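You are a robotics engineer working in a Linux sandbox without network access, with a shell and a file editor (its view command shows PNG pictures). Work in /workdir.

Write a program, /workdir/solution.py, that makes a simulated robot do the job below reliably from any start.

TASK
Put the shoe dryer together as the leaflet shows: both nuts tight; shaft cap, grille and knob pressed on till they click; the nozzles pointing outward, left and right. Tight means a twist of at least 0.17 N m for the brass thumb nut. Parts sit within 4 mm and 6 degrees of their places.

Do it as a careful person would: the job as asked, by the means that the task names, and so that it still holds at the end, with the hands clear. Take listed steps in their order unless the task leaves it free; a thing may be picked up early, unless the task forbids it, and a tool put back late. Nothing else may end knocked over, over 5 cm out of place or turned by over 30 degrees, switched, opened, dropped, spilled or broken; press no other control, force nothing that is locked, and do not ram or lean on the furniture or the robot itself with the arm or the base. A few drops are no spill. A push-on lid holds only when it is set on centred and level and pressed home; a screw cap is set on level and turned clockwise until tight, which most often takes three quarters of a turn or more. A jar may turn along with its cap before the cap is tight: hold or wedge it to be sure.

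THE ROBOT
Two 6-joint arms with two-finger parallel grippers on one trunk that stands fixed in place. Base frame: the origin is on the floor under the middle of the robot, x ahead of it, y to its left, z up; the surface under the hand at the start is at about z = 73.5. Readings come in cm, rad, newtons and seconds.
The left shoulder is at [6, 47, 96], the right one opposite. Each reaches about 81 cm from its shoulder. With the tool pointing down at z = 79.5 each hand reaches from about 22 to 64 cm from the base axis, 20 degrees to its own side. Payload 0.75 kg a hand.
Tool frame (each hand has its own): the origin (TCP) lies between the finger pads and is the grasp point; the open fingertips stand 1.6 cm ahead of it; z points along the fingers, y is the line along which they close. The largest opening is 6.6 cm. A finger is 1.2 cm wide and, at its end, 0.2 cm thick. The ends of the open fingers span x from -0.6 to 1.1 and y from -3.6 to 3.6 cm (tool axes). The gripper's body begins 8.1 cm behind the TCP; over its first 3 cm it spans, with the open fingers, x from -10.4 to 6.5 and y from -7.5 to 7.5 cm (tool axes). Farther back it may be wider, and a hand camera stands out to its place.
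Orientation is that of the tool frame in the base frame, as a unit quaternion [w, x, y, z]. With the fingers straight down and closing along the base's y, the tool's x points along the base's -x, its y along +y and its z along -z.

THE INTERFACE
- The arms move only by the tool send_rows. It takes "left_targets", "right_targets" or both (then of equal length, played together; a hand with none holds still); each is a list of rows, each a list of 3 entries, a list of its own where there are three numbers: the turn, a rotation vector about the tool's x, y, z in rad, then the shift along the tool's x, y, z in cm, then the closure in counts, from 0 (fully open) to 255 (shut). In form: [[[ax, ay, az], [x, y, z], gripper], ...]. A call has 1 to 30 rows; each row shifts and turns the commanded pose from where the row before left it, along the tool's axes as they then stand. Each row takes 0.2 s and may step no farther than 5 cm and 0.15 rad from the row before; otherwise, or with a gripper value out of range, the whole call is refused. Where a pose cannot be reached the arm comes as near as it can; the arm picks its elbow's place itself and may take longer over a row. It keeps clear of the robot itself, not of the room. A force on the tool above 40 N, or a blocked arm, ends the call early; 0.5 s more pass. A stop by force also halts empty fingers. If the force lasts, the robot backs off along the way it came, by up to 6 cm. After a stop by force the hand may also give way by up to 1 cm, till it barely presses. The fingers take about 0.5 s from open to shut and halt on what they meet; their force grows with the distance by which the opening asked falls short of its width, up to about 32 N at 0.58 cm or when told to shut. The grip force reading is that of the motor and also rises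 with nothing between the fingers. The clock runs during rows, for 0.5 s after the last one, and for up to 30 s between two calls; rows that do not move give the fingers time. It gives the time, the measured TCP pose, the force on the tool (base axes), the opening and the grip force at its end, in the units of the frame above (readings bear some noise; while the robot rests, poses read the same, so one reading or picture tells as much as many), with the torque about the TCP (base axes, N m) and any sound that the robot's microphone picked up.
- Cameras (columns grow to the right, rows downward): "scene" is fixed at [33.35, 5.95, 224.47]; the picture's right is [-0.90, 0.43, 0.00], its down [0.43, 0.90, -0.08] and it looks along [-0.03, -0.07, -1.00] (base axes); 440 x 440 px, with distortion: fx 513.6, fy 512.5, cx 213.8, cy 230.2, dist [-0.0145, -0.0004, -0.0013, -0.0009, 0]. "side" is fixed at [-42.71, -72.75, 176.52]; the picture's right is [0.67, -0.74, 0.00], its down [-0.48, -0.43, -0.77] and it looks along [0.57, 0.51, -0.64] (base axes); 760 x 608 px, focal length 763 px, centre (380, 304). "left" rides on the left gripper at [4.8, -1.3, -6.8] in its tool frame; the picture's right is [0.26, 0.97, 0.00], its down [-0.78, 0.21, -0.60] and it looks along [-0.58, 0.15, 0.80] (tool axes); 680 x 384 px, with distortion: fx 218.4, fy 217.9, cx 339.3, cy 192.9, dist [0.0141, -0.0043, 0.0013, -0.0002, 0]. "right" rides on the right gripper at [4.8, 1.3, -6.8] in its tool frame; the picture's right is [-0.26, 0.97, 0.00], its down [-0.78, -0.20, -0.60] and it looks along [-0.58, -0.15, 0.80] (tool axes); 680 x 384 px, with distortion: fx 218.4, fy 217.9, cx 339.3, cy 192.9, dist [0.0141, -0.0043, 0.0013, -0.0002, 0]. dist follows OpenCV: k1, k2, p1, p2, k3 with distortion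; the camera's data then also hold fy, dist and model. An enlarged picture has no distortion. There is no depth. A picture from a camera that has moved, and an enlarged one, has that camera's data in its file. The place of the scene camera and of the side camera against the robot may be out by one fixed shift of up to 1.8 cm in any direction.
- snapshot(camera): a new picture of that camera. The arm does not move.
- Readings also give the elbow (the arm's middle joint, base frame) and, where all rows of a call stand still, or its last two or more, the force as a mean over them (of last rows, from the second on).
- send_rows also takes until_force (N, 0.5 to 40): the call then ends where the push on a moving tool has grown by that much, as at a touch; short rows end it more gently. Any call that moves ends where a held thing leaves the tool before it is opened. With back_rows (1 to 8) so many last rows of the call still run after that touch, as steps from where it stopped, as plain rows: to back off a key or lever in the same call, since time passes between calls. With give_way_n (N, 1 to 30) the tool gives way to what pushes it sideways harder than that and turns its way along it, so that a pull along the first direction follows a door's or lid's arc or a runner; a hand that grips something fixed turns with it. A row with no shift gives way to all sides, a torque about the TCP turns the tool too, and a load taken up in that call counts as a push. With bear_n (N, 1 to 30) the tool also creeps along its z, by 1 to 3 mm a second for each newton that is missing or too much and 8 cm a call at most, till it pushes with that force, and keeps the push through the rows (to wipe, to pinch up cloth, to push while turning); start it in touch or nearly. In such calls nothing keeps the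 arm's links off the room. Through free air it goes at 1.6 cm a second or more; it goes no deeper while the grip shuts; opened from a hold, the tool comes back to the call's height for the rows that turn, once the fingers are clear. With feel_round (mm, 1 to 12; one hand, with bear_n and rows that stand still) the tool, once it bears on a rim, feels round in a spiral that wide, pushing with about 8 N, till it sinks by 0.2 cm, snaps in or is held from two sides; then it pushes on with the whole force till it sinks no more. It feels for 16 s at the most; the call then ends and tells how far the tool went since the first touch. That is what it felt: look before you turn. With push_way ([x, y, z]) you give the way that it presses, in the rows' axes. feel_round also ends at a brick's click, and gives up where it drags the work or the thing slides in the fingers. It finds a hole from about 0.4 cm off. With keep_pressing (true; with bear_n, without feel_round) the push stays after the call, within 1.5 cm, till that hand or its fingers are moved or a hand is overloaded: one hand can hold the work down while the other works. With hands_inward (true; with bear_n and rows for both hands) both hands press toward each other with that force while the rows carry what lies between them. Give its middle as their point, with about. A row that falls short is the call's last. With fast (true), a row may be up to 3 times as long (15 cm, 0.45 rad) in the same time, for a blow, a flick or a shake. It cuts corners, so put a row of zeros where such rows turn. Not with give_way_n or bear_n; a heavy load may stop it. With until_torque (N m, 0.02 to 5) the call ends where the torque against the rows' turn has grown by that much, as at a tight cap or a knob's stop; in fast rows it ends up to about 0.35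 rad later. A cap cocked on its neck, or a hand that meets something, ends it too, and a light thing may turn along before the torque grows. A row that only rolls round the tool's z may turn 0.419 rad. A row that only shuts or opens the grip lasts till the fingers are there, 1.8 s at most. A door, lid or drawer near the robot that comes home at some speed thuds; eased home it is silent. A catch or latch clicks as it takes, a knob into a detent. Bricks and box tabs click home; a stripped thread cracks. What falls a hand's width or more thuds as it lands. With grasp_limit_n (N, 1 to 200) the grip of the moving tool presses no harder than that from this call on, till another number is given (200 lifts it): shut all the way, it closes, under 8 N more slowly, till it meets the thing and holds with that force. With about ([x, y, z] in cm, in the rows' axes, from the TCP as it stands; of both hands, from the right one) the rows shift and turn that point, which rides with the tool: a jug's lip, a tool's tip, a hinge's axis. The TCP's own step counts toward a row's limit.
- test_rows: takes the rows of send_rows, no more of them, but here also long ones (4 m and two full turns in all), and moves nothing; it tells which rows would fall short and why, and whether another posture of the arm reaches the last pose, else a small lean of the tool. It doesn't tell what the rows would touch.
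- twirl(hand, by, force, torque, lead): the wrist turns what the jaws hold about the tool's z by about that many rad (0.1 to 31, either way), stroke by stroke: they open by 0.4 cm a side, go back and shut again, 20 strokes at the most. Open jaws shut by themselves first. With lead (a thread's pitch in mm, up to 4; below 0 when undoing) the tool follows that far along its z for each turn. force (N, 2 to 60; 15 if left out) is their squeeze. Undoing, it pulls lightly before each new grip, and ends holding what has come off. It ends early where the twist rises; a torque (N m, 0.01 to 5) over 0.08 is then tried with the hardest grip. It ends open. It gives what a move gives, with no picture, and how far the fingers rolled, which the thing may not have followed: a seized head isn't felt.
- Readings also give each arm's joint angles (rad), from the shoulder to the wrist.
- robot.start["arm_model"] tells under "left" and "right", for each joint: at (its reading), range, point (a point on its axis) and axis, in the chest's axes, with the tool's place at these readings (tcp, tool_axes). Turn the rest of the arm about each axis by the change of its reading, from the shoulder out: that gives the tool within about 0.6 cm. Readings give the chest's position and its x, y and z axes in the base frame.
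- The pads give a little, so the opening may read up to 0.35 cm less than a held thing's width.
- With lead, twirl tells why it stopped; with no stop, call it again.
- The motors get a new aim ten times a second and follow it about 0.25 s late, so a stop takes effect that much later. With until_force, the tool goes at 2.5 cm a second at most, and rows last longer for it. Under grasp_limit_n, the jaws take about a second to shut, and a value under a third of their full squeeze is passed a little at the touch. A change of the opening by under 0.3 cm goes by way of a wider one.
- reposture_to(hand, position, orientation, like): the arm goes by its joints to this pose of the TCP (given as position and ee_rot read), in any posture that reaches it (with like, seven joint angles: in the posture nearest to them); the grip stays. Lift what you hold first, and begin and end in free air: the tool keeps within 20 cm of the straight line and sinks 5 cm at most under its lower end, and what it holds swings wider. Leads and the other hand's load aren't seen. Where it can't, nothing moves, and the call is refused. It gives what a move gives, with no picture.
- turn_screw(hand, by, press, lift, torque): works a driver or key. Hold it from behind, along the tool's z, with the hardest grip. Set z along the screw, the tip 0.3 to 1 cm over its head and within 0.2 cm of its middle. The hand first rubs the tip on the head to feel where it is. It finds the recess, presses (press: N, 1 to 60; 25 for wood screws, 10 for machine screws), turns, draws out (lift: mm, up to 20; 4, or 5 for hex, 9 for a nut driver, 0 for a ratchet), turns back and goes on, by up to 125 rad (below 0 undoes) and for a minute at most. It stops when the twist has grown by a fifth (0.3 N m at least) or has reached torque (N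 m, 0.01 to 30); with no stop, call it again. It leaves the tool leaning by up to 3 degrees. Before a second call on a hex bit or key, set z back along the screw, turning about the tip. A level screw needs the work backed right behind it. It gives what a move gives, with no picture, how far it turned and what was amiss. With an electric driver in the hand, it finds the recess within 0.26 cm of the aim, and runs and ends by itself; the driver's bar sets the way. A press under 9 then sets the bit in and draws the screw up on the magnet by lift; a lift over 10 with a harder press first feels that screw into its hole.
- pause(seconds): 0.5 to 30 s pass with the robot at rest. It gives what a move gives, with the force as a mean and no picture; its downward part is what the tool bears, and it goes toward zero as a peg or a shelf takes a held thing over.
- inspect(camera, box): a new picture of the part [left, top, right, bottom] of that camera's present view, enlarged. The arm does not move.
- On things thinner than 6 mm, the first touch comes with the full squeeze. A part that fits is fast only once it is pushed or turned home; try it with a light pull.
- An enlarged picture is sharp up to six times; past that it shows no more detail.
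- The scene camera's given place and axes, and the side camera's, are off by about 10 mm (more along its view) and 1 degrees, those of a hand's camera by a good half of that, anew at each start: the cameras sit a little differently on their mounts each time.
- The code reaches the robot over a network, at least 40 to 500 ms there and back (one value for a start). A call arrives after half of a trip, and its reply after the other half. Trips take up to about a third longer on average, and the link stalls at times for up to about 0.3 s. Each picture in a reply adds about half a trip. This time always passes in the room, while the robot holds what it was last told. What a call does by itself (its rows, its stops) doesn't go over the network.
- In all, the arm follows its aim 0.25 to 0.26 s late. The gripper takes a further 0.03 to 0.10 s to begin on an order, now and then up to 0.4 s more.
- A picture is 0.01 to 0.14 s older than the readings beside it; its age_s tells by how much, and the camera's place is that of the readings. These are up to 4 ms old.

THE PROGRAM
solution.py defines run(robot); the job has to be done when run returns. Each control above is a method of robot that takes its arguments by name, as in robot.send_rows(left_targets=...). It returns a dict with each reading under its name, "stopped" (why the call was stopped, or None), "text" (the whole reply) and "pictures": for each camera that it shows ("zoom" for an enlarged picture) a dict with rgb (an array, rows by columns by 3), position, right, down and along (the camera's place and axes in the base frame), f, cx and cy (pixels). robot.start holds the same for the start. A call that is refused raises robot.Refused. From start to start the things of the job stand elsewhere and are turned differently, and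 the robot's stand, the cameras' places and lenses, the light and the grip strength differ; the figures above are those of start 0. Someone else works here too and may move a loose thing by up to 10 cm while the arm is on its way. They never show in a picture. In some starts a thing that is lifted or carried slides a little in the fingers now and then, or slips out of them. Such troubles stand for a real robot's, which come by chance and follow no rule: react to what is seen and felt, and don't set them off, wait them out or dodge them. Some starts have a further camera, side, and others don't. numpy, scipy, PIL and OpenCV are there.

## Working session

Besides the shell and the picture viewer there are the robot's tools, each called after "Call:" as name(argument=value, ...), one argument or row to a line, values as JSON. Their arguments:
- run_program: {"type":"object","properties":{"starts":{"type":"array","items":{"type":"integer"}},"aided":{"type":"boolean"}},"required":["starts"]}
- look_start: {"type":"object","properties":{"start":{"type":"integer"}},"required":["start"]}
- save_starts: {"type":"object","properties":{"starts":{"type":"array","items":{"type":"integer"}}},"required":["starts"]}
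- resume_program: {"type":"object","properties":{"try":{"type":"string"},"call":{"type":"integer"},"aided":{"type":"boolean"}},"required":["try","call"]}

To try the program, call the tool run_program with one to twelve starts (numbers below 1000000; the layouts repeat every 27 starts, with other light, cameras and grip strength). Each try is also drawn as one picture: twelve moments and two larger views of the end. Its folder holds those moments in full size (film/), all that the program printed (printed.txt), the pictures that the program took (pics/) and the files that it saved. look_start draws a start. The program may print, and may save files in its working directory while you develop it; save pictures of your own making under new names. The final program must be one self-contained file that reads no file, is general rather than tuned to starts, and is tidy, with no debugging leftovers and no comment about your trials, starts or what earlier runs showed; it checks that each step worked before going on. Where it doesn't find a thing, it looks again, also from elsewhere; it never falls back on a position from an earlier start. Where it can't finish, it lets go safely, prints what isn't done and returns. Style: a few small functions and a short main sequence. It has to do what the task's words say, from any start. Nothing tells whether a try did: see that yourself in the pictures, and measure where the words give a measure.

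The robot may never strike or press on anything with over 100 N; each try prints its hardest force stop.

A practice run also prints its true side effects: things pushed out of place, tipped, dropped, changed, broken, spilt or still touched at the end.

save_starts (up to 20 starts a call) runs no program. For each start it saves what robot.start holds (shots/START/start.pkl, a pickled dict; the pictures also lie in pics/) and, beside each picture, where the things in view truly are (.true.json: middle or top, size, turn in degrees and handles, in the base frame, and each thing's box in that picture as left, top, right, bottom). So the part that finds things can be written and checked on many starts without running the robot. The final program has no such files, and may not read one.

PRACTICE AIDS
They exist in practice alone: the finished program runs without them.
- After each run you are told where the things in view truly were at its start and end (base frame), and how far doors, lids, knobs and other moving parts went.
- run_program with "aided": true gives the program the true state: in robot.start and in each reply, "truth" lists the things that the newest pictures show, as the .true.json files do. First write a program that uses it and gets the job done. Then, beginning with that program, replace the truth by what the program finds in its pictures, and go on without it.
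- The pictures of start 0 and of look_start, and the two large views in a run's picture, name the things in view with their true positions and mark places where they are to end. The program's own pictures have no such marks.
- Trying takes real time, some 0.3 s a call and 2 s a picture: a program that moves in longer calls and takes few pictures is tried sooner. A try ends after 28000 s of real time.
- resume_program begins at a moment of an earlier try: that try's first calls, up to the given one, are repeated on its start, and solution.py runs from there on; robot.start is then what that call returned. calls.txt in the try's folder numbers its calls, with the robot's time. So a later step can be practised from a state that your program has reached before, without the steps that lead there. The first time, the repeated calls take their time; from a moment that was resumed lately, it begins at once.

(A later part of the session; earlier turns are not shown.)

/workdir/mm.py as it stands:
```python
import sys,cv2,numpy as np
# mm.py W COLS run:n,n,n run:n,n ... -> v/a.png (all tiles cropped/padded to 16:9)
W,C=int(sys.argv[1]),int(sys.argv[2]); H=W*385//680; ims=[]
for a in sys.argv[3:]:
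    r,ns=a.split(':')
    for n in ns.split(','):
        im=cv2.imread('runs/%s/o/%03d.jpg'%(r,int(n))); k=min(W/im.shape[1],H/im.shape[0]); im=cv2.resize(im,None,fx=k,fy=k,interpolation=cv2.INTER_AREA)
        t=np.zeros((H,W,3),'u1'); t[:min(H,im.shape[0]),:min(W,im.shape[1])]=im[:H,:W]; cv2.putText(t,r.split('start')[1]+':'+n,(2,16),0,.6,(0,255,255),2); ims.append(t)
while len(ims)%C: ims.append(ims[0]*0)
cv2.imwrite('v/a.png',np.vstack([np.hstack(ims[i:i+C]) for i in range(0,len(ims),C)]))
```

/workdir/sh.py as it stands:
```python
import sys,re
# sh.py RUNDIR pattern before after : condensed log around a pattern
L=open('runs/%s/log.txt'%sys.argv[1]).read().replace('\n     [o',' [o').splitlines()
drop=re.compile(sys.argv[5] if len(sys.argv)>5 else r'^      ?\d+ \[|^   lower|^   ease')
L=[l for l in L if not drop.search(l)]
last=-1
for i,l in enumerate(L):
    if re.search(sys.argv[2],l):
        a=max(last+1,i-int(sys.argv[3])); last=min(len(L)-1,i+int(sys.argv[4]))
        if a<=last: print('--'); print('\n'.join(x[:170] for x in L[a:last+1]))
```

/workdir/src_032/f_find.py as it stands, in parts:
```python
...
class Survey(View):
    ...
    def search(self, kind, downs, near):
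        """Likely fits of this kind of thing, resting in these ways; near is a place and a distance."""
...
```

```bash
cd /workdir && python sh.py 032_start98 "MOVE grille.*True" 0 400 'travel|TEXT|ease' | sed 's/ c[0-9]*$//; s/  */ /g' | cut -c1-118 | head -48;  python sh.py 032_start98 "MOVE grille.*True" 0 32 'travel|TEXT|ease' | sed 's/ c[0-9]*$//; s/  */ /g' | cut -c1-118 | tail -32; rm -f v/a.png; python mm.py 560 3 032_start98:163,164,213,261,307,308
```

```text
--
MOVE grille right True 0.8 [ 54.27 -40.64 75.74] [-0.01 -0.01 -1. ] [32.21 2.59 79.82]
 track grille 0.65 420 [-0.29 0.14 -0.01] [ 0.25 -0.01 -0.59] [o157]
 track grille 0.68 421 [ 0.09 -0.04 -0.11] [ 0.1 -0.17 -0.03] [o158]
 at pick [-0.14 0.02 -0.13]
 hold 0.72 420 5.44 [-0.06 -0.07 -0.23 1.03 -0.46 0.02] [o159]
 housing 0.73 288 [-0.03 0.1 0.06] [ 0.02 -0.41 -0.04] [o160]
 hold 0.66 420 5.44 [-0.01 -0. 0.02 -0.03 0.05 -0. ] [o161]
 seat 0.66 147 [-0.01 0.07 0.07] load off [ 0.1 -0.34 2.47 -1.31 -0.52 0.04] [o162]
 hold 0.7 420 5.44 [-0. -0. 0. 0.01 -0.06 -0. ] [o163]
 seat 0.58 84 [-0.03 0.11 0.02] load off [ 0.25 -0.09 1.17 -0.02 -0.35 -0.03] [o164]
 0 [ 0.25 -0.09] 0.89 [-0.1 0.6 1.6] [0.02 0.35 0.03] [0. 0.]
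 1 [ 0.23 -0.12] 0.58 [-0.2 -0.1 0.8] [0.13 0.23 0.04] [0. 0.]
 2 [ 0.14 -0.16] 0.36 [1.1 1.5 0.9] [0.12 0.12 0.05] [0. 0.]
 3 [-0.01 -0.13] 0.23 [-2.6 -3.3 0.7] [0.24 0.1 0.05] [0. 0.]
 4 [-0.06 -0.14] 0.13 [-1.9 -4.6 0.9] [ 0.23 -0.01 0.06] [0. 0.]
 5 [-0.05 -0.07] -0.0 [-2.6 -6.4 0.6] [ 0.35 -0.02 0.05] [0. 0.]
 6 [-0.05 -0.03] -0.07 [-2.5 -6.7 1.5] [ 0.35 -0.02 0.05] [0. 0.]
 7 [-0.04 0.02] -0.07 [-3.7 -8. 1.8] [ 0.35 -0.03 0.05] [0. 0.]
 8 [-0.03 0.03] -0.07 [-3.4 -7.3 4.9] [ 0.47 -0.04 0.16] [0. 0.]
 9 [-0.02 0.03] -0.07 [-4.6 -8.9 7. ] [ 0.47 -0.04 0.16] [0. 0.]
 10 [-0.01 0.03] -0.08 [-1.9 -4.6 10.1] [ 0.47 -0.04 0.27] [ 0.04 -0.04]
 11 [-0.01 0.03] -0.08 [-4.3 -7.2 8.6] [ 0.47 -0.04 0.27] [ 0.08 -0.04]
 12 [-0.01 0.03] -0.08 [-2.7 -3.7 11. ] [ 0.47 -0.04 0.27] [ 0.12 -0.08]
 13 [-0.01 0.03] -0.08 [-1.7 -0.6 14.2] [ 0.47 -0.04 0.27] [ 0.12 -0.08]
 lower [-0. -0. 0.2] [-1.7 -0.6 14.2]
 press 6 0.2 [-4.3 -7. 4.3] [ 0.02 0.7 -0.24 0.19 -0.4 -0.48]
 press 8 0.21 [2.3 4.1 7.6] [0.09 1. 0.83 0.22 0.14 0.02]
 press 10 0.21 [ 0. -0.1 8.3] [ 0.12 1.09 0.63 0.09 -0.52 -0.02]
 press 12 0.21 [-2.3 -2.1 10.9] [ 0.12 1.34 0.88 0.09 -0.53 -0.02]
 press 14 0.21 [ 1.5 3. 14. ] [ 0.2 1.64 1.24 0.24 -0.14 -0.13]
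 press 16 0.21 [ 0.8 -0.1 13.2] [ 0.2 1.69 1.19 0.25 -0.62 -0.13]
 hold 0.7 420 5.44 [ 0.01 0.01 -0.03 -0.05 0.27 0. ] [o165]
 in 0.23 [0.01 0.01 1. ]
 housing 0.74 273 [-0. 0.05 -0.11] [-0.02 -0.32 0.07] [o166]
 hold 0.65 420 5.44 [-0.01 -0.01 0.03 0.23 -0.29 0. ] [o167]
 seat 0.66 159 [-0.01 0.01 -0.07] load off [-0.08 -0.19 2.98 -1.17 0.67 -0.01] [o168]
 hold 0.69 420 5.44 [ 0. 0. -0. -0.1 0. -0. ] [o169]
 seat 0.58 81 [0.03 0.03 0.09] load off [0.06 0.18 1.31 0.46 0.03 0.01] [o170]
 0 [0.06 0.18] 1.03 [0.4 1.1 0.7] [-0.46 -0.03 -0.01] [ 0.12 -0.08]
 1 [-0.05 -0.02] 0.48 [0.2 1.3 1.2] [-0.24 -0.15 0.02] [ 0.12 -0.08]
 2 [ 0.05 -0.12] 0.36 [0. 1.4 0.9] [-0.24 -0.14 0.15] [ 0.12 -0.08]
 3 [ 0.05 -0.13] 0.32 [-0.9 -0.1 0.3] [-0.24 -0.14 0.15] [ 0.12 -0.08]
 4 [ 0.08 -0.11] 0.16 [-0.5 -1.3 1.5] [-0.24 -0.14 0.16] [ 0.12 -0.08]
 5 [ 0.03 -0.1 ] -0.07 [-2.5 -2.4 4.8] [-0.14 -0.37 0.04] [ 0.12 -0.08]
 6 [ 0.03 -0.07] -0.07 [-1.9 -4. 7.4] [-0.25 -0.25 -0.06] [ 0.12 -0.08]
 7 [ 0.04 -0.07] -0.07 [-2.2 -0.5 9.4] [-0.25 -0.24 -0.18] [ 0.16 -0.08]
 8 [ 0.04 -0.06] -0.07 [-3.5 -2.2 8.1] [-0.25 -0.24 -0.18] [ 0.2 -0.08]
 track grille 0.62 419 [-0.57 -0.16 0.31] [ 0.15 0.2 -0. ] [o301]
 track grille 0.64 420 [ 0.04 0.02 -0.15] [0.01 0.21 0.23] [o302]
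 at pick [ 0.18 -0.06 -0.01]
 hold 0.68 417 5.41 [ 0.04 -0.04 -0.14 0.17 -0.27 -0. ] [o303]
 housing 0.67 273 [-0.08 0.01 0.08] [ 0.02 -0.38 0.02] [o304]
 hold 0.7 417 5.41 [-0.01 -0.01 0.03 0.17 -0.02 -0. ] [o305]
 seat 0.55 117 [0.02 0.03 0.09] load off [ 0.02 -0.34 2.41 -1.33 -0.86 0.1 ] [o306]
 hold 0.73 417 5.41 [ 0. 0. -0.01 -0.05 0.07 0. ] [o307]
 seat 0.48 51 [0.06 0.15 0.02] load off [ 0.23 -0.27 1.28 0.09 -0.54 -0.02] [o308]
 0 [ 0.23 -0.27] 1.0 [0.4 0.5 1.8] [-0.09 0.54 0.02] [0. 0.]
 1 [ 0.18 -0.36] 0.46 [-0.6 -0.7 1.1] [0.24 0.28 0.04] [0. 0.]
 2 [ 0.05 -0.17] 0.2 [-2.9 -5.8 -0.5] [0.27 0.16 0.03] [0. 0.]
 3 [ 0.02 -0.13] 0.19 [-3.4 -5.9 -0.6] [0.27 0.16 0.03] [0. 0.]
 4 [-0.04 -0.07] 0.27 [-2.6 -5.7 0.4] [0.27 0.15 0.03] [0. 0.]
 5 [0. 0.06] 0.19 [-4. -7.2 0.2] [0.27 0.15 0.02] [0. 0.]
 6 [0. 0.06] 0.18 [-0.3 -2.5 1.9] [0.28 0.15 0.13] [0. 0.]
 7 [0. 0.07] 0.17 [-2. -3.9 3.8] [0.28 0.15 0.13] [0. 0.]
 8 [0.01 0.02] -0.03 [-1.5 -3.7 0.3] [0.39 0.18 0.13] [0. 0.]
 9 [-0.01 0.03] -0.13 [ 0. -2.1 1.8] [0.39 0.18 0.03] [0. 0.]
 10 [-0.03 -0.03] -0.21 [ 0.1 -1.1 14.5] [0.39 0.19 0.04] [0. 0.]
 lower [-0. -0. 0.07] [ 0.1 -1.1 14.5]
 housing 0.69 288 [-0.02 0.04 -0.04] [ 0.2 0.03 -0.03] [o309]
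 FINAL grille True [ 0.06 0.08 0.09 -0.34 -0.23 0. ]
== done grille call 1425 cpu 235 wall 2734
MOVE knob right True 1.6 [ 30.46 -26.65 75.4 ] [-0. 0. -1.] [26.58 -2.59 80.1 ]
 track knob 0.74 123 [-0.37 -0.14 -0. ] [0.03 0.25 0.03] [o310]
 track knob 0.77 122 [ 0.04 0.02 -0.02] [ 0.04 0.08 -0.04] [o311]
 at pick [0.09 0.11 0. ]
 hold 0.58 122 2.23 [-0.06 -0.12 -0.09 0.17 -0.05 -0. ] [o312]
 housing 0.55 516 [-0.01 -0.08 0.12] [ 0.14 0.07 -0.05] [o313]
 hold 0.5 122 2.23 [ 0. -0. 0.01 0.08 -0.66 0. ] [o314]
 seat 0.47 149 [-0.02 0.02 0.07] load off [ 0.21 0.01 3.67 0.39 -0.9 0.01] [o315]Exception ignored on flushing sys.stdout:
BrokenPipeError: [Errno 32] Broken pipe
```

View /workdir/v/a.png

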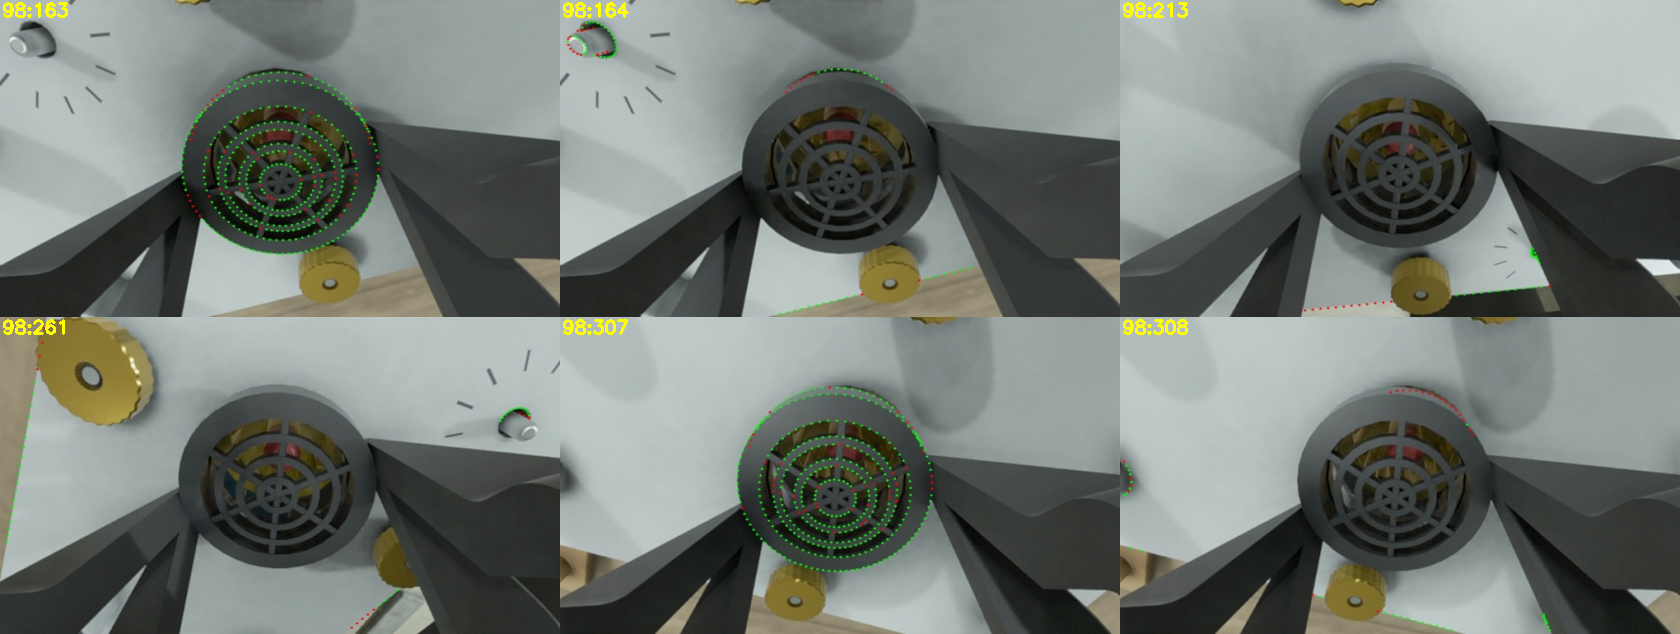

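```bash
cd /workdir && cat > nz5.py <<'E'
import sys,re,glob,numpy as np
for kind in ('grille','knob','cap','nut','fan','pot','filter','nozzle','lid','long tube'):
  R=[]
  for f in sorted(sum([glob.glob('runs/%s_start*/log.txt'%a) for a in sys.argv[1:]],[])):
    for b in re.split(r'(?m)^(?=MOVE)',open(f).read()):
        if b.startswith('MOVE '+kind) and ' True ' in b.splitlines()[0]:
            b=b.split('== done')[0]; v=[np.array(x.split(),float) for x in re.findall(r'\[(.*?)\]',b.splitlines()[0])]
            p=re.search(r'at pick \[(.*?)\]',b); h=re.search(r'hold \S+ \S+ \S+ \[(.*?)\]',b)
            if p and h and v[1][2]<-0.85:
                pr=re.findall(r'press (\d+)',b)
                R.append((float(p[1].split()[2]),float(h[1].split()[2]),len(re.findall(r'(?m)^      0 \[',b)),int(pr[-1]) if pr else 0,'push ' in b))
  R=np.array(R,float); print(kind,len(R),'pick z',R[:,0].mean().round(2),R[:,0].std().round(2),'hold z',R[:,1].mean().round(2),R[:,1].std().round(2),'sum',np.quantile(R[:,0]+R[:,1],[0,.1,.5,.9,1]).round(2))
  if kind in('grille','knob'): print('  ',sorted((round(r[0]+r[1],2).item(),int(r[2]),int(r[3]),int(r[4])) for r in R))
E
python nz5.py 029 030 032
```

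```text
grille 26 pick z -0.02 0.08 hold z -0.09 0.05 sum [-0.36 -0.25 -0.1   0.01  0.05]
   [(-0.36, 7, 16, 0), (-0.28, 1, 0, 0), (-0.28, 7, 16, 0), (-0.21, 7, 16, 0), (-0.2, 1, 0, 0), (-0.16, 1, 0, 0), (-0.15, 1, 0, 0), (-0.13, 1, 0, 0), (-0.11, 1, 0, 0), (-0.11, 1, 0, 0), (-0.1, 1, 0, 0), (-0.1, 1, 0, 0), (-0.1, 1, 16, 0), (-0.09, 1, 0, 0), (-0.09, 1, 0, 0), (-0.08, 1, 0, 0), (-0.08, 1, 6, 0), (-0.07, 1, 0, 0), (-0.07, 1, 0, 0), (-0.06, 1, 0, 0), (-0.03, 1, 0, 0), (-0.03, 1, 0, 0), (-0.02, 1, 0, 0), (0.03, 1, 0, 0), (0.04, 1, 0, 0), (0.05, 1, 0, 0)]
knob 24 pick z -0.03 0.08 hold z -0.01 0.09 sum [-0.21 -0.11 -0.07  0.11  0.21]
   [(-0.21, 1, 0, 0), (-0.12, 1, 0, 0), (-0.11, 1, 0, 0), (-0.1, 1, 0, 0), (-0.1, 1, 0, 0), (-0.1, 1, 0, 0), (-0.1, 1, 0, 0), (-0.09, 1, 0, 0), (-0.09, 2, 10, 0), (-0.08, 1, 0, 0), (-0.08, 1, 0, 0), (-0.08, 2, 16, 0), (-0.06, 1, 0, 0), (-0.03, 1, 0, 0), (-0.03, 1, 0, 0), (-0.02, 1, 0, 0), (-0.02, 1, 0, 0), (-0.01, 1, 0, 0), (0.01, 1, 0, 0), (0.05, 1, 0, 0), (0.08, 1, 0, 0), (0.12, 1, 0, 0), (0.12, 1, 0, 0), (0.21, 0, 0, 0)]
cap 23 pick z -0.01 0.08 hold z -0.05 0.05 sum [-0.22 -0.17 -0.06  0.03  0.22]
nut 52 pick z -0.02 0.09 hold z 0.03 0.1 sum [-0.36 -0.14  0.01  0.14  0.32]
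fan 26 pick z -0.02 0.07 hold z -0.01 0.04 sum [-0.16 -0.14 -0.03  0.02  0.11]
pot 54 pick z -0.01 0.08 hold z -0.04 0.09 sum [-0.42 -0.21 -0.04  0.11  0.19]
filter 63 pick z -0.02 0.07 hold z 0.02 0.11 sum [-0.21 -0.16 -0.01  0.2   0.38]
nozzle 82 pick z 0.0 0.09 hold z -0.17 0.12 sum [-0.52 -0.36 -0.18 -0.02  0.58]
lid 28 pick z 0.01 0.07 hold z -0.0 0.09 sum [-0.23 -0.16  0.02  0.1   0.18]
long tube 33 pick z -0.02 0.08 hold z -0.08 0.13 sum [-0.38 -0.25 -0.1   0.02  0.39]
```

```bash
cd /workdir && wc -l src/*.py && cat src/j_hands.py
```

```text
   244 src/a_geom.py
   143 src/b_models.py
   212 src/c_track.py
   160 src/d_chain.py
   196 src/e_arm.py
   202 src/f_find.py
   178 src/g_plan.py
   291 src/h_bench.py
   274 src/i_cell.py
   409 src/j_hands.py
   160 src/k_job.py
  2469 total


# ---------------------------------------------------------------- picking up and putting on

TIGHT_TWIST = 0.24
THREAD_ANGLE = 39.0


def unspun(kind, T, like):
    """A round thing's pose T, turned about its axis to be nearest to another."""
    return pose(T[:3, 3], between(like[:3, 2], T[:3, 2]) @ like[:3, :3]) if kind in ROUND else T


def hover_over(thing, tool):
    """The tool drawn back till its fingertips are clear of the thing."""
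    return backed(tool, 3.6 - carry(inv(tool) @ thing.T, thing.shape.corners)[:, 2].min())


def track(cell, arm, thing, reach, tilt=None, guesses=()):
    """Measure a resting thing's pose from close by; tell whether it was seen."""
    view = cell.screened(arm.look(thing.middle(), thing.shape.radius + reach), thing)
    tilt = tilt or (8 if thing.kind == "nozzle" else 0.7)
    unsure, nearer = doubt((2, 2, 0.3), (tilt, tilt, 15)), unit(view.eye - thing.middle())
    fits = [locate(thing.shape, [view], T, unsure, 0.4) for T in guesses]
    for depth in 0, 0.7, -0.7:
        fits.append(locate(thing.shape, [view], shifted(thing.T, depth * nearer), unsure, reach))
        if fits[-1].score > 0.55:
            break
    fit = max(fits, key=lambda fit: fit.score * (fit.count >= 40) + 0.04 * (fit in fits[:len(guesses)]))
    print("  track", thing.kind, round(fit.score, 2), fit.count, offset(fit.T, thing.T)[:3], offset(fit.T, thing.T)[3:] / DEG)  #dbg
    show(view, (thing.shape, fit.T))  #dbg
    if fit.score < 0.37 or fit.count < 40:
        return False
    thing.T = unspun(thing.kind, fit.T, thing.T)
    return True


def check_hold(cell, arm, view=None, reach=0.6):
    """Measure how the load sits in the fingers; tell by what angle it has turned in them."""
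    thing, before, axes = arm.load, arm.load.T, arm.tool()[:3, :3]
    view = cell.screened(copy.copy(view or arm.look(thing.middle(), thing.shape.radius + 0.6)), thing)
    fit = locate(thing.shape, [view], before, doubt((0.4, 0.15, 0.3), (2, 3, 3), axes), reach)
    slips, swings = (0, -6, 6, -12, 12, -20, 20, -30, 30), range(40, 330, 12) if thing.kind in TOP_HEAVY else ()
    for least, angles in (max(0.5, 0.85 * arm.match), slips), (0.41, swings):
        if fit.score < least:
            turned = [nudged(before, np.r_[0, 0, 0, a * DEG * axes[:, 1]], carry(arm.tool(), UP)) for a in angles]
            slid = [locate(thing.shape, [view], T, doubt((1, 0.2, 1), 5, axes), 1.5, 1) for T in turned]
            fit = max([fit] + slid, key=lambda f: f.score * min(1, f.count / (0.8 * fit.count + 1)) + 0.08 * (f is fit)
                      - 0.5 * (thing.shape.radius < 2) * norm(offset(f.T, before)[3:]))
    print("  hold", round(fit.score, 2), fit.count, arm.width, offset(inv(arm.tool()) @ fit.T, arm.held) * np.r_[1, 1, 1, [1 / DEG] * 3])  #dbg
    show(view, (thing.shape, fit.T))  #dbg
    if fit.score > 0.3:
        thing.T = unspun(thing.kind, fit.T, before)
        arm.held, arm.match = inv(arm.tool()) @ thing.T, fit.score
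    angle = norm(offset(thing.T, before)[3:])
    if angle > 22 * DEG:
        raise Trouble(f"the {thing.kind} has swung round in the fingers")
    return angle


def roomy_opening(cell, thing, tool, slacks):
    """The widest of these openings for which there is room round a thing."""
    terrain, tool = cell.bench.terrain(thing), raised(tool, 0.4)
    widths = [opening(thing.kind, slack) for slack in slacks]
    return max((w for w in widths if terrain.clearance(carry(tool, hand_points(w))) >= 0.4), default=opening(thing.kind))


def gripping(cell, thing, grip):
    """The tool's pose for a grip; on a nozzle, with the fingertips well clear of what it rests on."""
    tool, low = thing.T @ grip, max(TABLE - 0.2, carry(thing.T, thing.shape.corners)[:, 2].min())
    floor = low + (0.9 if cell.bench.on_housing(thing) else 0.5) if thing.kind == "nozzle" else 0
    return raised(tool, max(0, floor - carry(tool, hand_points(opening(thing.kind))[:12])[:, 2].min()))


def reach_for(cell, arm, thing, tool):
    """Bring the open fingers round a thing, watching it on the way."""
    grip, tilt = inv(thing.T) @ tool, 5 if cell.bench.aloft(thing) and not thing.slot else None
    arm.closure = closure_for(roomy_opening(cell, thing, tool, (1.1, 1.45, 1.8)))
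    cell.travel(arm, raised(hover_over(thing, tool), 1))
    for look, reach in enumerate((2.0, 1.0, 0.6, 0.6)):
        before = thing.middle()
        if not track(cell, arm, thing, reach, tilt):
            cell.bench.ghosts.append(thing)
            raise Trouble(f"the {thing.kind} is not where it was", thing)
        tool = gripping(cell, thing, grip)
        arm.glide(hover_over(thing, tool))
        if look and norm(thing.middle() - before) < 0.3:
            break
    arm.glide(backed(tool, 1.4), 1.0, until_force=12)
    if arm.ease(tool, 8) > (1.0 if thing.kind in TOP_HEAVY + ("pot",) else 0.6):
        arm.glide(hover_over(thing, arm.tool()), 1.0)
        raise Trouble(f"the fingers do not get round the {thing.kind}")
    print("  at pick", offset(arm.tool(), tool)[:3])  #dbg


def pick(cell, move):
    arm, thing = cell.use(move.side), move.thing
    reach_for(cell, arm, thing, move.pick)
    arm.load, arm.held, arm.match = thing, inv(arm.tool()) @ thing.T, 0.7
    arm.grip(0)
    arm.follow(cell.rising(arm, arm.tool(), 4))
    arm.snapped = False
    check_hold(cell, arm)
    return arm


def tool_for(cell, arm, goal):
    """The tool's pose that brings the load to the goal, in the handiest of its like turns."""
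    kind = arm.load.kind
    turns = range(0, 360, 6) if kind in ROUND else [0, 180] if kind == "filter" else [0]
    tools = np.array([goal @ flat(0, 0, 0, a * DEG) @ inv(arm.held) for a in turns])
    for terrain, lift in ((cell.bench.terrain(arm.load), 0), (cell.bench.terrain(arm.load), 0.8), (None, 0.8)):
        cost = efforts(arm.chain, raised(tools, lift), terrain, opening(kind))
        if cost.min() < np.inf:
            return tools[cost.argmin()]
    return tools[norm(arm.chain.wrist(tools), axis=1).argmin()]


def goal_for(cell, slot, like):
    """The slot's pose, in the one of its equal turns that is nearest to another pose."""
    goals = [cell.bench.housing.T @ slot.place @ flat(0, 0, 0, a) for a in (0, math.pi * (slot.kind == "filter"))]
    return unspun(slot.kind, min(goals, key=lambda T: norm(T - like)), like)


def sight_seat(cell, arm, slot):
    """The slot's pose and the load's, measured in one enlarged view."""
    goal = goal_for(cell, slot, arm.load.T)
    rim = raised(goal, slot.rim - slot.place[2, 3])[:3, 3]
    view = arm.look((rim + arm.load.middle()) / 2, arm.load.shape.radius + 1.5 + norm(rim - arm.load.middle()) / 2)
    check_hold(cell, arm, view, 0.3)
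    if slot.kind == "nozzle":
        base = min((t for t in cell.bench.things if t.slot and "tube" in t.kind), key=lambda t: norm(t.T[:2, 3] - goal[:2, 3]))
        shape, view, unsure, reach = base.shape, cell.screened(view, base), doubt((0.4, 0.4, 0.15), 0.7), 0.8
    else:
        base, (shape, view), unsure, reach = cell.bench.housing, cell.landmark(view), doubt((0.15, 0.15, 0.05), 0.2), 0.3
    fit = locate(shape, [view], base.T, unsure, reach)
    seen = unspun(base.kind, fit.T, base.T) @ inv(base.T) @ goal if fit.score > 0.3 else goal
    print("  seat", round(fit.score, 2), fit.count, offset(seen, goal)[:3], "load off", offset(arm.load.T, seen) * np.r_[1, 1, 1, [1 / DEG] * 3])  #dbg
    show(view, (shape, fit.T))  #dbg
    if fit.count > 150 and fit.score < 0.2 and slot.kind not in ("nozzle", "lid"):
        raise Trouble(f"the seat of the {slot.kind} is not where it was")
    if fit.count > 100 and fit.score < 0.2 and slot.kind == "nozzle":
        raise Trouble(f"the {base.kind} is not on its spigot", base)
    return seen


def poise(cell, arm, slot, height):
    """Bring the load this high over its slot; tell the slot's pose as it is seen from there."""
    goal = sight_seat(cell, arm, slot)
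    for _ in range(3):
        arm.glide(raised(goal, height) @ inv(arm.held), 0.7)
        goal = sight_seat(cell, arm, slot)
        if norm((goal - arm.load.T)[:2, 3]) < 0.7:
            break
    return goal


class Hunch:
    """Where to try next for a seat, beside the place at which it was seen along a line of sight."""

    def __init__(self, sight):
        steps = np.linspace(-0.6, 0.6, 31)
        self.spots, self.aim = np.stack(np.meshgrid(steps, steps), -1).reshape(-1, 2), np.zeros(2)
        spread = 0.09 ** 2 * np.eye(2) + 0.25 ** 2 * np.outer(sight[:2], sight[:2])
        self.odds = (1 + (self.spots @ inv(spread) * self.spots).sum(1) / 4) ** -3

    def rule_out(self, spot):
        far = norm(self.spots - spot, axis=1)
        self.odds *= 1 - 0.6 * np.exp(-(far / 0.16) ** 2)
        self.aim = self.spots[np.argmax(self.odds * np.exp(-far / 0.5))]


def creep(arm, goal, lift, calm, hunch):
    """Lower the load in small steps, steering it over its seat and feeling round; tell whether it went in."""
    kind, touches, inside = arm.load.kind, 0, -0.4
    for step in range(45):
        miss, push = offset(goal, arm.load.T), arm.force[2] - calm
        height = -miss[2] - lift
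        print("     ", step, -miss[:2], round(height, 2), arm.force, miss[3:] / DEG, hunch.aim)  #dbg
        if arm.snapped or height < inside:
            return arm.snapped or norm(miss[:2]) < 0.9
        if touches > (3 if kind in ("filter", "nozzle", "grille") else 14) or touches and norm(arm.force[:2]) > 15:
            break
        if push > 5 and height < 0.6:
            inside, touches = inside if touches else height - 0.22, touches + 1
            hunch.rule_out(-miss[:2])
        aside, tilt = miss[:2] + hunch.aim, miss[3:] - np.clip(miss[3:], -0.6 * DEG, 0.6 * DEG)
        over = touches or height < -0.1 or norm(aside) < 0.08 + 0.004 * step + 0.5 * max(height - 0.2, 0)
        sink = np.interp(push, (2, 5, 8, 11), (-max(0.14, 0.3 * height), -0.04, 0, 0.1)) if over else 0
        arm.nudge(np.r_[0.7 * aside, sink, 0.4 * tilt], arm.load.T[:3, 3])
    return kind in SNAPPING and height < (0.2 if kind == "grille" else -0.2)


def lower(arm, point, level, calm):
    """Take a point of the tool straight down till it clicks or bears on something at about this level."""
    goal = np.r_[carry(arm.tool(), point)[:2], level]
    for _ in range(20):
        miss = goal - carry(arm.tool(), point)
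        print("   lower", -miss, arm.force)  #dbg
        if arm.snapped or arm.force[2] - calm > 5 or miss[2] > 0.8:
            break
        aside = 0.7 * (miss[:2] - np.clip(miss[:2], -0.12, 0.12))
        arm.nudge(np.r_[aside, np.clip(0.4 * miss[2], -0.6, -0.15), 0, 0, 0], carry(arm.tool(), point))


def press(cell, arm, level, lift, calm):
    """Push the load down till it clicks or sits; tell whether it is in."""
    thing = arm.load
    if thing.kind == "filter" and check_hold(cell, arm) > 3 * DEG:
        return False
    lower(arm, arm.held[:3, 3], level, calm)
    for force in range(6, 18 if thing.kind in SNAPPING else 14, 2):
        if arm.snapped or thing.kind not in SNAPPING and thing.T[2, 3] < level + 0.25:
            break
        arm.bear(force * UP, arm.held[:3, 3])
        print("   press", force, round(thing.T[2, 3] - level, 2), arm.force, arm.lag / DEG)  #dbg
    if arm.snapped:
        return True
    check_hold(cell, arm)
    print("   in", round(thing.T[2, 3] - level, 2), thing.T[:3, 2])  #dbg
    return thing.T[2, 3] < level + min(0.6 * lift, 0.45) and angle_between(thing.T[:3, 2], UP) < 5 * DEG


def let_go(cell, arm):
    """Open as wide as there is room, and draw back. The least pull would undo a click, so that push stays on."""
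    thing, arm.load = arm.load, None
    if not arm.snapped:
        arm.relax()
    arm.grip(roomy_opening(cell, thing, arm.tool(), [1.1] if thing.kind == "cap" else (1.1, 1.5, 2.0, 2.6)))
    arm.glide(hover_over(thing, arm.tool()), 1.0)
    thing.fast = arm.snapped and thing.kind in SNAPPING


def put_down(cell, arm, goal):
    thing, tool = arm.load, tool_for(cell, arm, goal)
    goal, arm.snapped = tool @ arm.held, False
    cell.travel(arm, raised(tool, 3))
    check_hold(cell, arm)
    calm = arm.force[2]
    arm.glide(raised(goal, 1) @ inv(arm.held), 1.0, until_force=10)
    lower(arm, arm.held[:3, 3], goal[2, 3], calm)
    if thing.T[2, 3] > goal[2, 3] + 1:
        raise Trouble(f"something keeps the {thing.kind} off the table")
    let_go(cell, arm)
    if not track(cell, arm, thing, 1.5):
        raise Trouble(f"the {thing.kind} did not stay where it was put", thing)


def insert(cell, arm, slot):
    """Bring the load to its slot and put it in."""
    lift, hunch = slot.rim - slot.place[2, 3], None
    for attempt in range(3 if slot.kind == "lid" else 7):
        above = raised(tool_for(cell, arm, cell.bench.housing.T @ slot.place), lift + 3)
        if not attempt or norm((above - arm.tool())[:3, 3]) > 1.5:
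            cell.travel(arm, above)
        if slot.kind != "lid" and not cell.keep_sight(arm):
            continue
        goal, calm = poise(cell, arm, slot, lift + 0.8), arm.force[2]
        hunch = hunch or Hunch(unit((goal - arm.camera())[:3, 3]))
        cell.calibration.doubt_housing(0.1, 0.2 * DEG)
        if creep(arm, goal, lift, calm, hunch) and press(cell, arm, goal[2, 3], lift, calm):
            return
        arm.glide(raised(arm.tool(), goal[2, 3] + lift + 3 - arm.load.T[2, 3]), 0.7)
    raise Trouble(f"the {slot.kind} does not go in")


def confirm(cell, arm, thing, slot):
    """Look at a thing that should be in its slot, and note it as fitted if it is; tell whether it was seen."""
    if slot.kind != "lid":
        cell.sight_housing(arm, 3)
    goal = goal_for(cell, slot, thing.T)
    guesses = [goal @ flat(0, 0, 0, a * DEG) for a in ((0, -10, 10, -22, 22) if slot.kind == "nozzle" else [0])]
    if not thing.fast and not track(cell, arm, thing, 1.0, 2.5, guesses):
        return False
    goal = goal_for(cell, slot, thing.T)
    miss = offset(thing.T, goal, thing.shape.middle)
    print("  FINAL", thing.kind, thing.fast, miss * np.r_[1, 1, 1, [1 / DEG] * 3])  #dbg
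    sits = norm(miss[:2]) < 0.8 and miss[2] < 0.5 and abs(miss[3:]).max() < 4.5 * DEG
    if thing.fast or sits:
        thing.slot, thing.T = slot, goal
    elif norm(miss[:2]) < 0.8:
        thing.T[2, 3] = max(thing.T[2, 3], goal[2, 3])
    return True


def mount(cell, arm, slot):
    """Fit the load into its slot, let go and see that it sits."""
    thing = arm.load
    insert(cell, arm, slot)
    let_go(cell, arm)
    if not confirm(cell, arm, thing, slot):
        raise Trouble(f"the {thing.kind} is not to be seen in its place", thing)
    if not thing.slot:
        raise Trouble(f"the {thing.kind} does not sit right")


def push_home(cell, thing):
    """Press a seated part with the shut fingertips till it clicks."""
    top, before = thing.shape.corners[:, 2].max(), thing.T
    arm, tool = cell.approach(gazes(carry(thing.T, top * UP), [0]) @ pose(-TIPS), 0, thing)
    if not cell.keep_sight(arm):
        return
    arm.glide(raised(thing.T @ inv(before) @ tool, 1), 0.7)
    arm.glide(raised(thing.T @ inv(before) @ tool, 0.7))
    arm.snapped = False
    lower(arm, TIPS, thing.T[2, 3] + top, arm.force[2])
    for force in range(6, 32, 2):
        if not arm.snapped:
            arm.bear(force * UP, TIPS)
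            print("   push", force, carry(arm.tool(), TIPS) - carry(thing.T, top * UP), arm.force)  #dbg
    arm.relax()
    arm.glide(raised(arm.tool(), 3), 1.0)
    thing.fast = arm.snapped
    if not thing.fast:
        thing.slot = None
        raise Trouble(f"the {thing.kind} does not click")


def nut_pose(cell, nut):
    """Where a nut should be on its stud after the turns that it has had."""
    return raised(goal_for(cell, nut.slot, nut.T), -THREAD * min(1, nut.turned / THREAD_ANGLE))


def wrench(arm, place, idle):
    """Twist on in small steps with the hardest grip; tell whether the nut stands a tight twist."""
    arm.grip(0)
    aim = arm.q
    for _ in range(14):
        print("    wrench", round(arm.q[5], 3), "twist", round(arm.twist, 2), "idle", round(idle, 2), arm.force, arm.width)  #dbg
        if arm.twist > TIGHT_TWIST + max(idle, 0.04):
            return True
        last, aim = aim, arm.pivoted(aim + np.eye(6)[5] * (0.1 if arm.twist < 0.15 else 0.05), PADS, place)
        arm.lead(aim - last)
    return False


def stroke(arm, nut, angle):
    """Grip the nut, turn it by up to this angle and open; tell whether it proved tight."""
    place, first = nut.T[:3, 3], arm.q[5]
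    arm.sweep(first + 0.1, PADS, place)
    idle = arm.twist
    arm.grip(2.0)
    if nut.turned < 7:
        arm.nudge(np.array([0, 0, -0.12, 0, 0, 0]), place)
    stopped = arm.sweep(first + angle, PADS, place, until_torque=0.12)
    nut.turned += arm.q[5] - first - 0.1
    print("   stroke", round(nut.turned, 1), "twist", round(arm.twist, 2), "idle", round(idle, 2), arm.force, arm.width, str(stopped)[:70])  #dbg
    tight = "torque" in (stopped or "") and wrench(arm, place, idle)
    arm.grip(3.8)
    return tight


def tighten(cell, nut):
    """Run a nut down in strokes till it proves tight twice in a row."""
    top, nut.T, proofs = goal_for(cell, nut.slot, nut.T), nut_pose(cell, nut), 0
    cost, side, tool, angle = cell.bench.strokes(top, cell.bench.terrain(nut))
    if cost == np.inf:
        raise Trouble("no hand gets over the nut")
    print("TIGHTEN", side, round(cost, 1), angle, tool[:3, 2])  #dbg
    arm = cell.use(side)
    reach_for(cell, arm, nut, tool)
    first = arm.q[5]
    for _ in range(math.ceil(46 / angle) + 8):
        proofs = proofs + 1 if stroke(arm, nut, angle) else 0
        arm.sweep(first, PADS, nut.T[:3, 3])
        if proofs == 2:
            break
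        track(cell, arm, nut, 0.5)
        centred = shifted(tool, (nut.T - top)[:3, 3] * (1, 1, 0))
        print("   nut", offset(nut.T, nut_pose(cell, nut))[:3], "tool", offset(arm.tool(), centred, PADS) * np.r_[1, 1, 1, [1 / DEG] * 3])  #dbg
        if norm(offset(arm.tool(), centred, PADS) * (1, 1, 1, 7, 7, 7)) > 0.4:
            arm.ease(centred, 8)
    arm.glide(hover_over(nut, arm.tool()), 1.0)
    cell.calibration.doubt_housing(0.3, 1 * DEG)
    cell.sight_housing(arm, 3)
    seat = raised(goal_for(cell, nut.slot, nut.T), -THREAD)
    if not track(cell, arm, nut, 1.0, 0.7, [seat]):
        raise Trouble("the nut is not on its stud", nut)
    print("  TIGHT", proofs, round(nut.turned, 1), offset(nut.T, seat)[:3])  #dbg
    nut.fast = proofs == 2 and (nut.T[2, 3] < seat[2, 3] + 0.4 or nut.turned > 0.85 * THREAD_ANGLE)
    nut.T = seat
    if not nut.fast:
        raise Trouble("the nut is not tight yet")


def tug(cell, site):
    """Slide the housing to the site by one of its walls."""
    housing = cell.bench.housing
    site = pose(site[:3, 3], housing.T[:3, :3])
    move = cell.bench.tugs(site, cell.bench.terrain())
    if move.cost == np.inf:
        raise Trouble("no hand gets at the housing's wall")
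    arm, grip = cell.use(move.side), inv(housing.T) @ move.pick
    arm.closure = closure_for(2.2)
    cell.travel(arm, backed(move.pick, 5))
    if not cell.keep_sight(arm):
        raise Trouble("the housing is not where it was")
    arm.glide(backed(housing.T @ grip, 3))
    if arm.ease(housing.T @ grip, 8) < 0.7:
        arm.grip(0)
        grip = inv(housing.T) @ arm.tool()
        arm.glide(site @ grip, 1.0)
        print("  tugged", offset(arm.tool(), site @ grip) * np.r_[1, 1, 1, [1 / DEG] * 3], arm.force, arm.reply["stopped"])  #dbg
        arm.relax()
        cell.calibration.doubt_housing(1.5, 6 * DEG, arm.tool() @ inv(grip))
        cell.shift_housing(cell.calibration.housing())
        arm.grip(2.2)
    arm.glide(backed(arm.tool(), 5))
    cell.study_housing(move.side)
```

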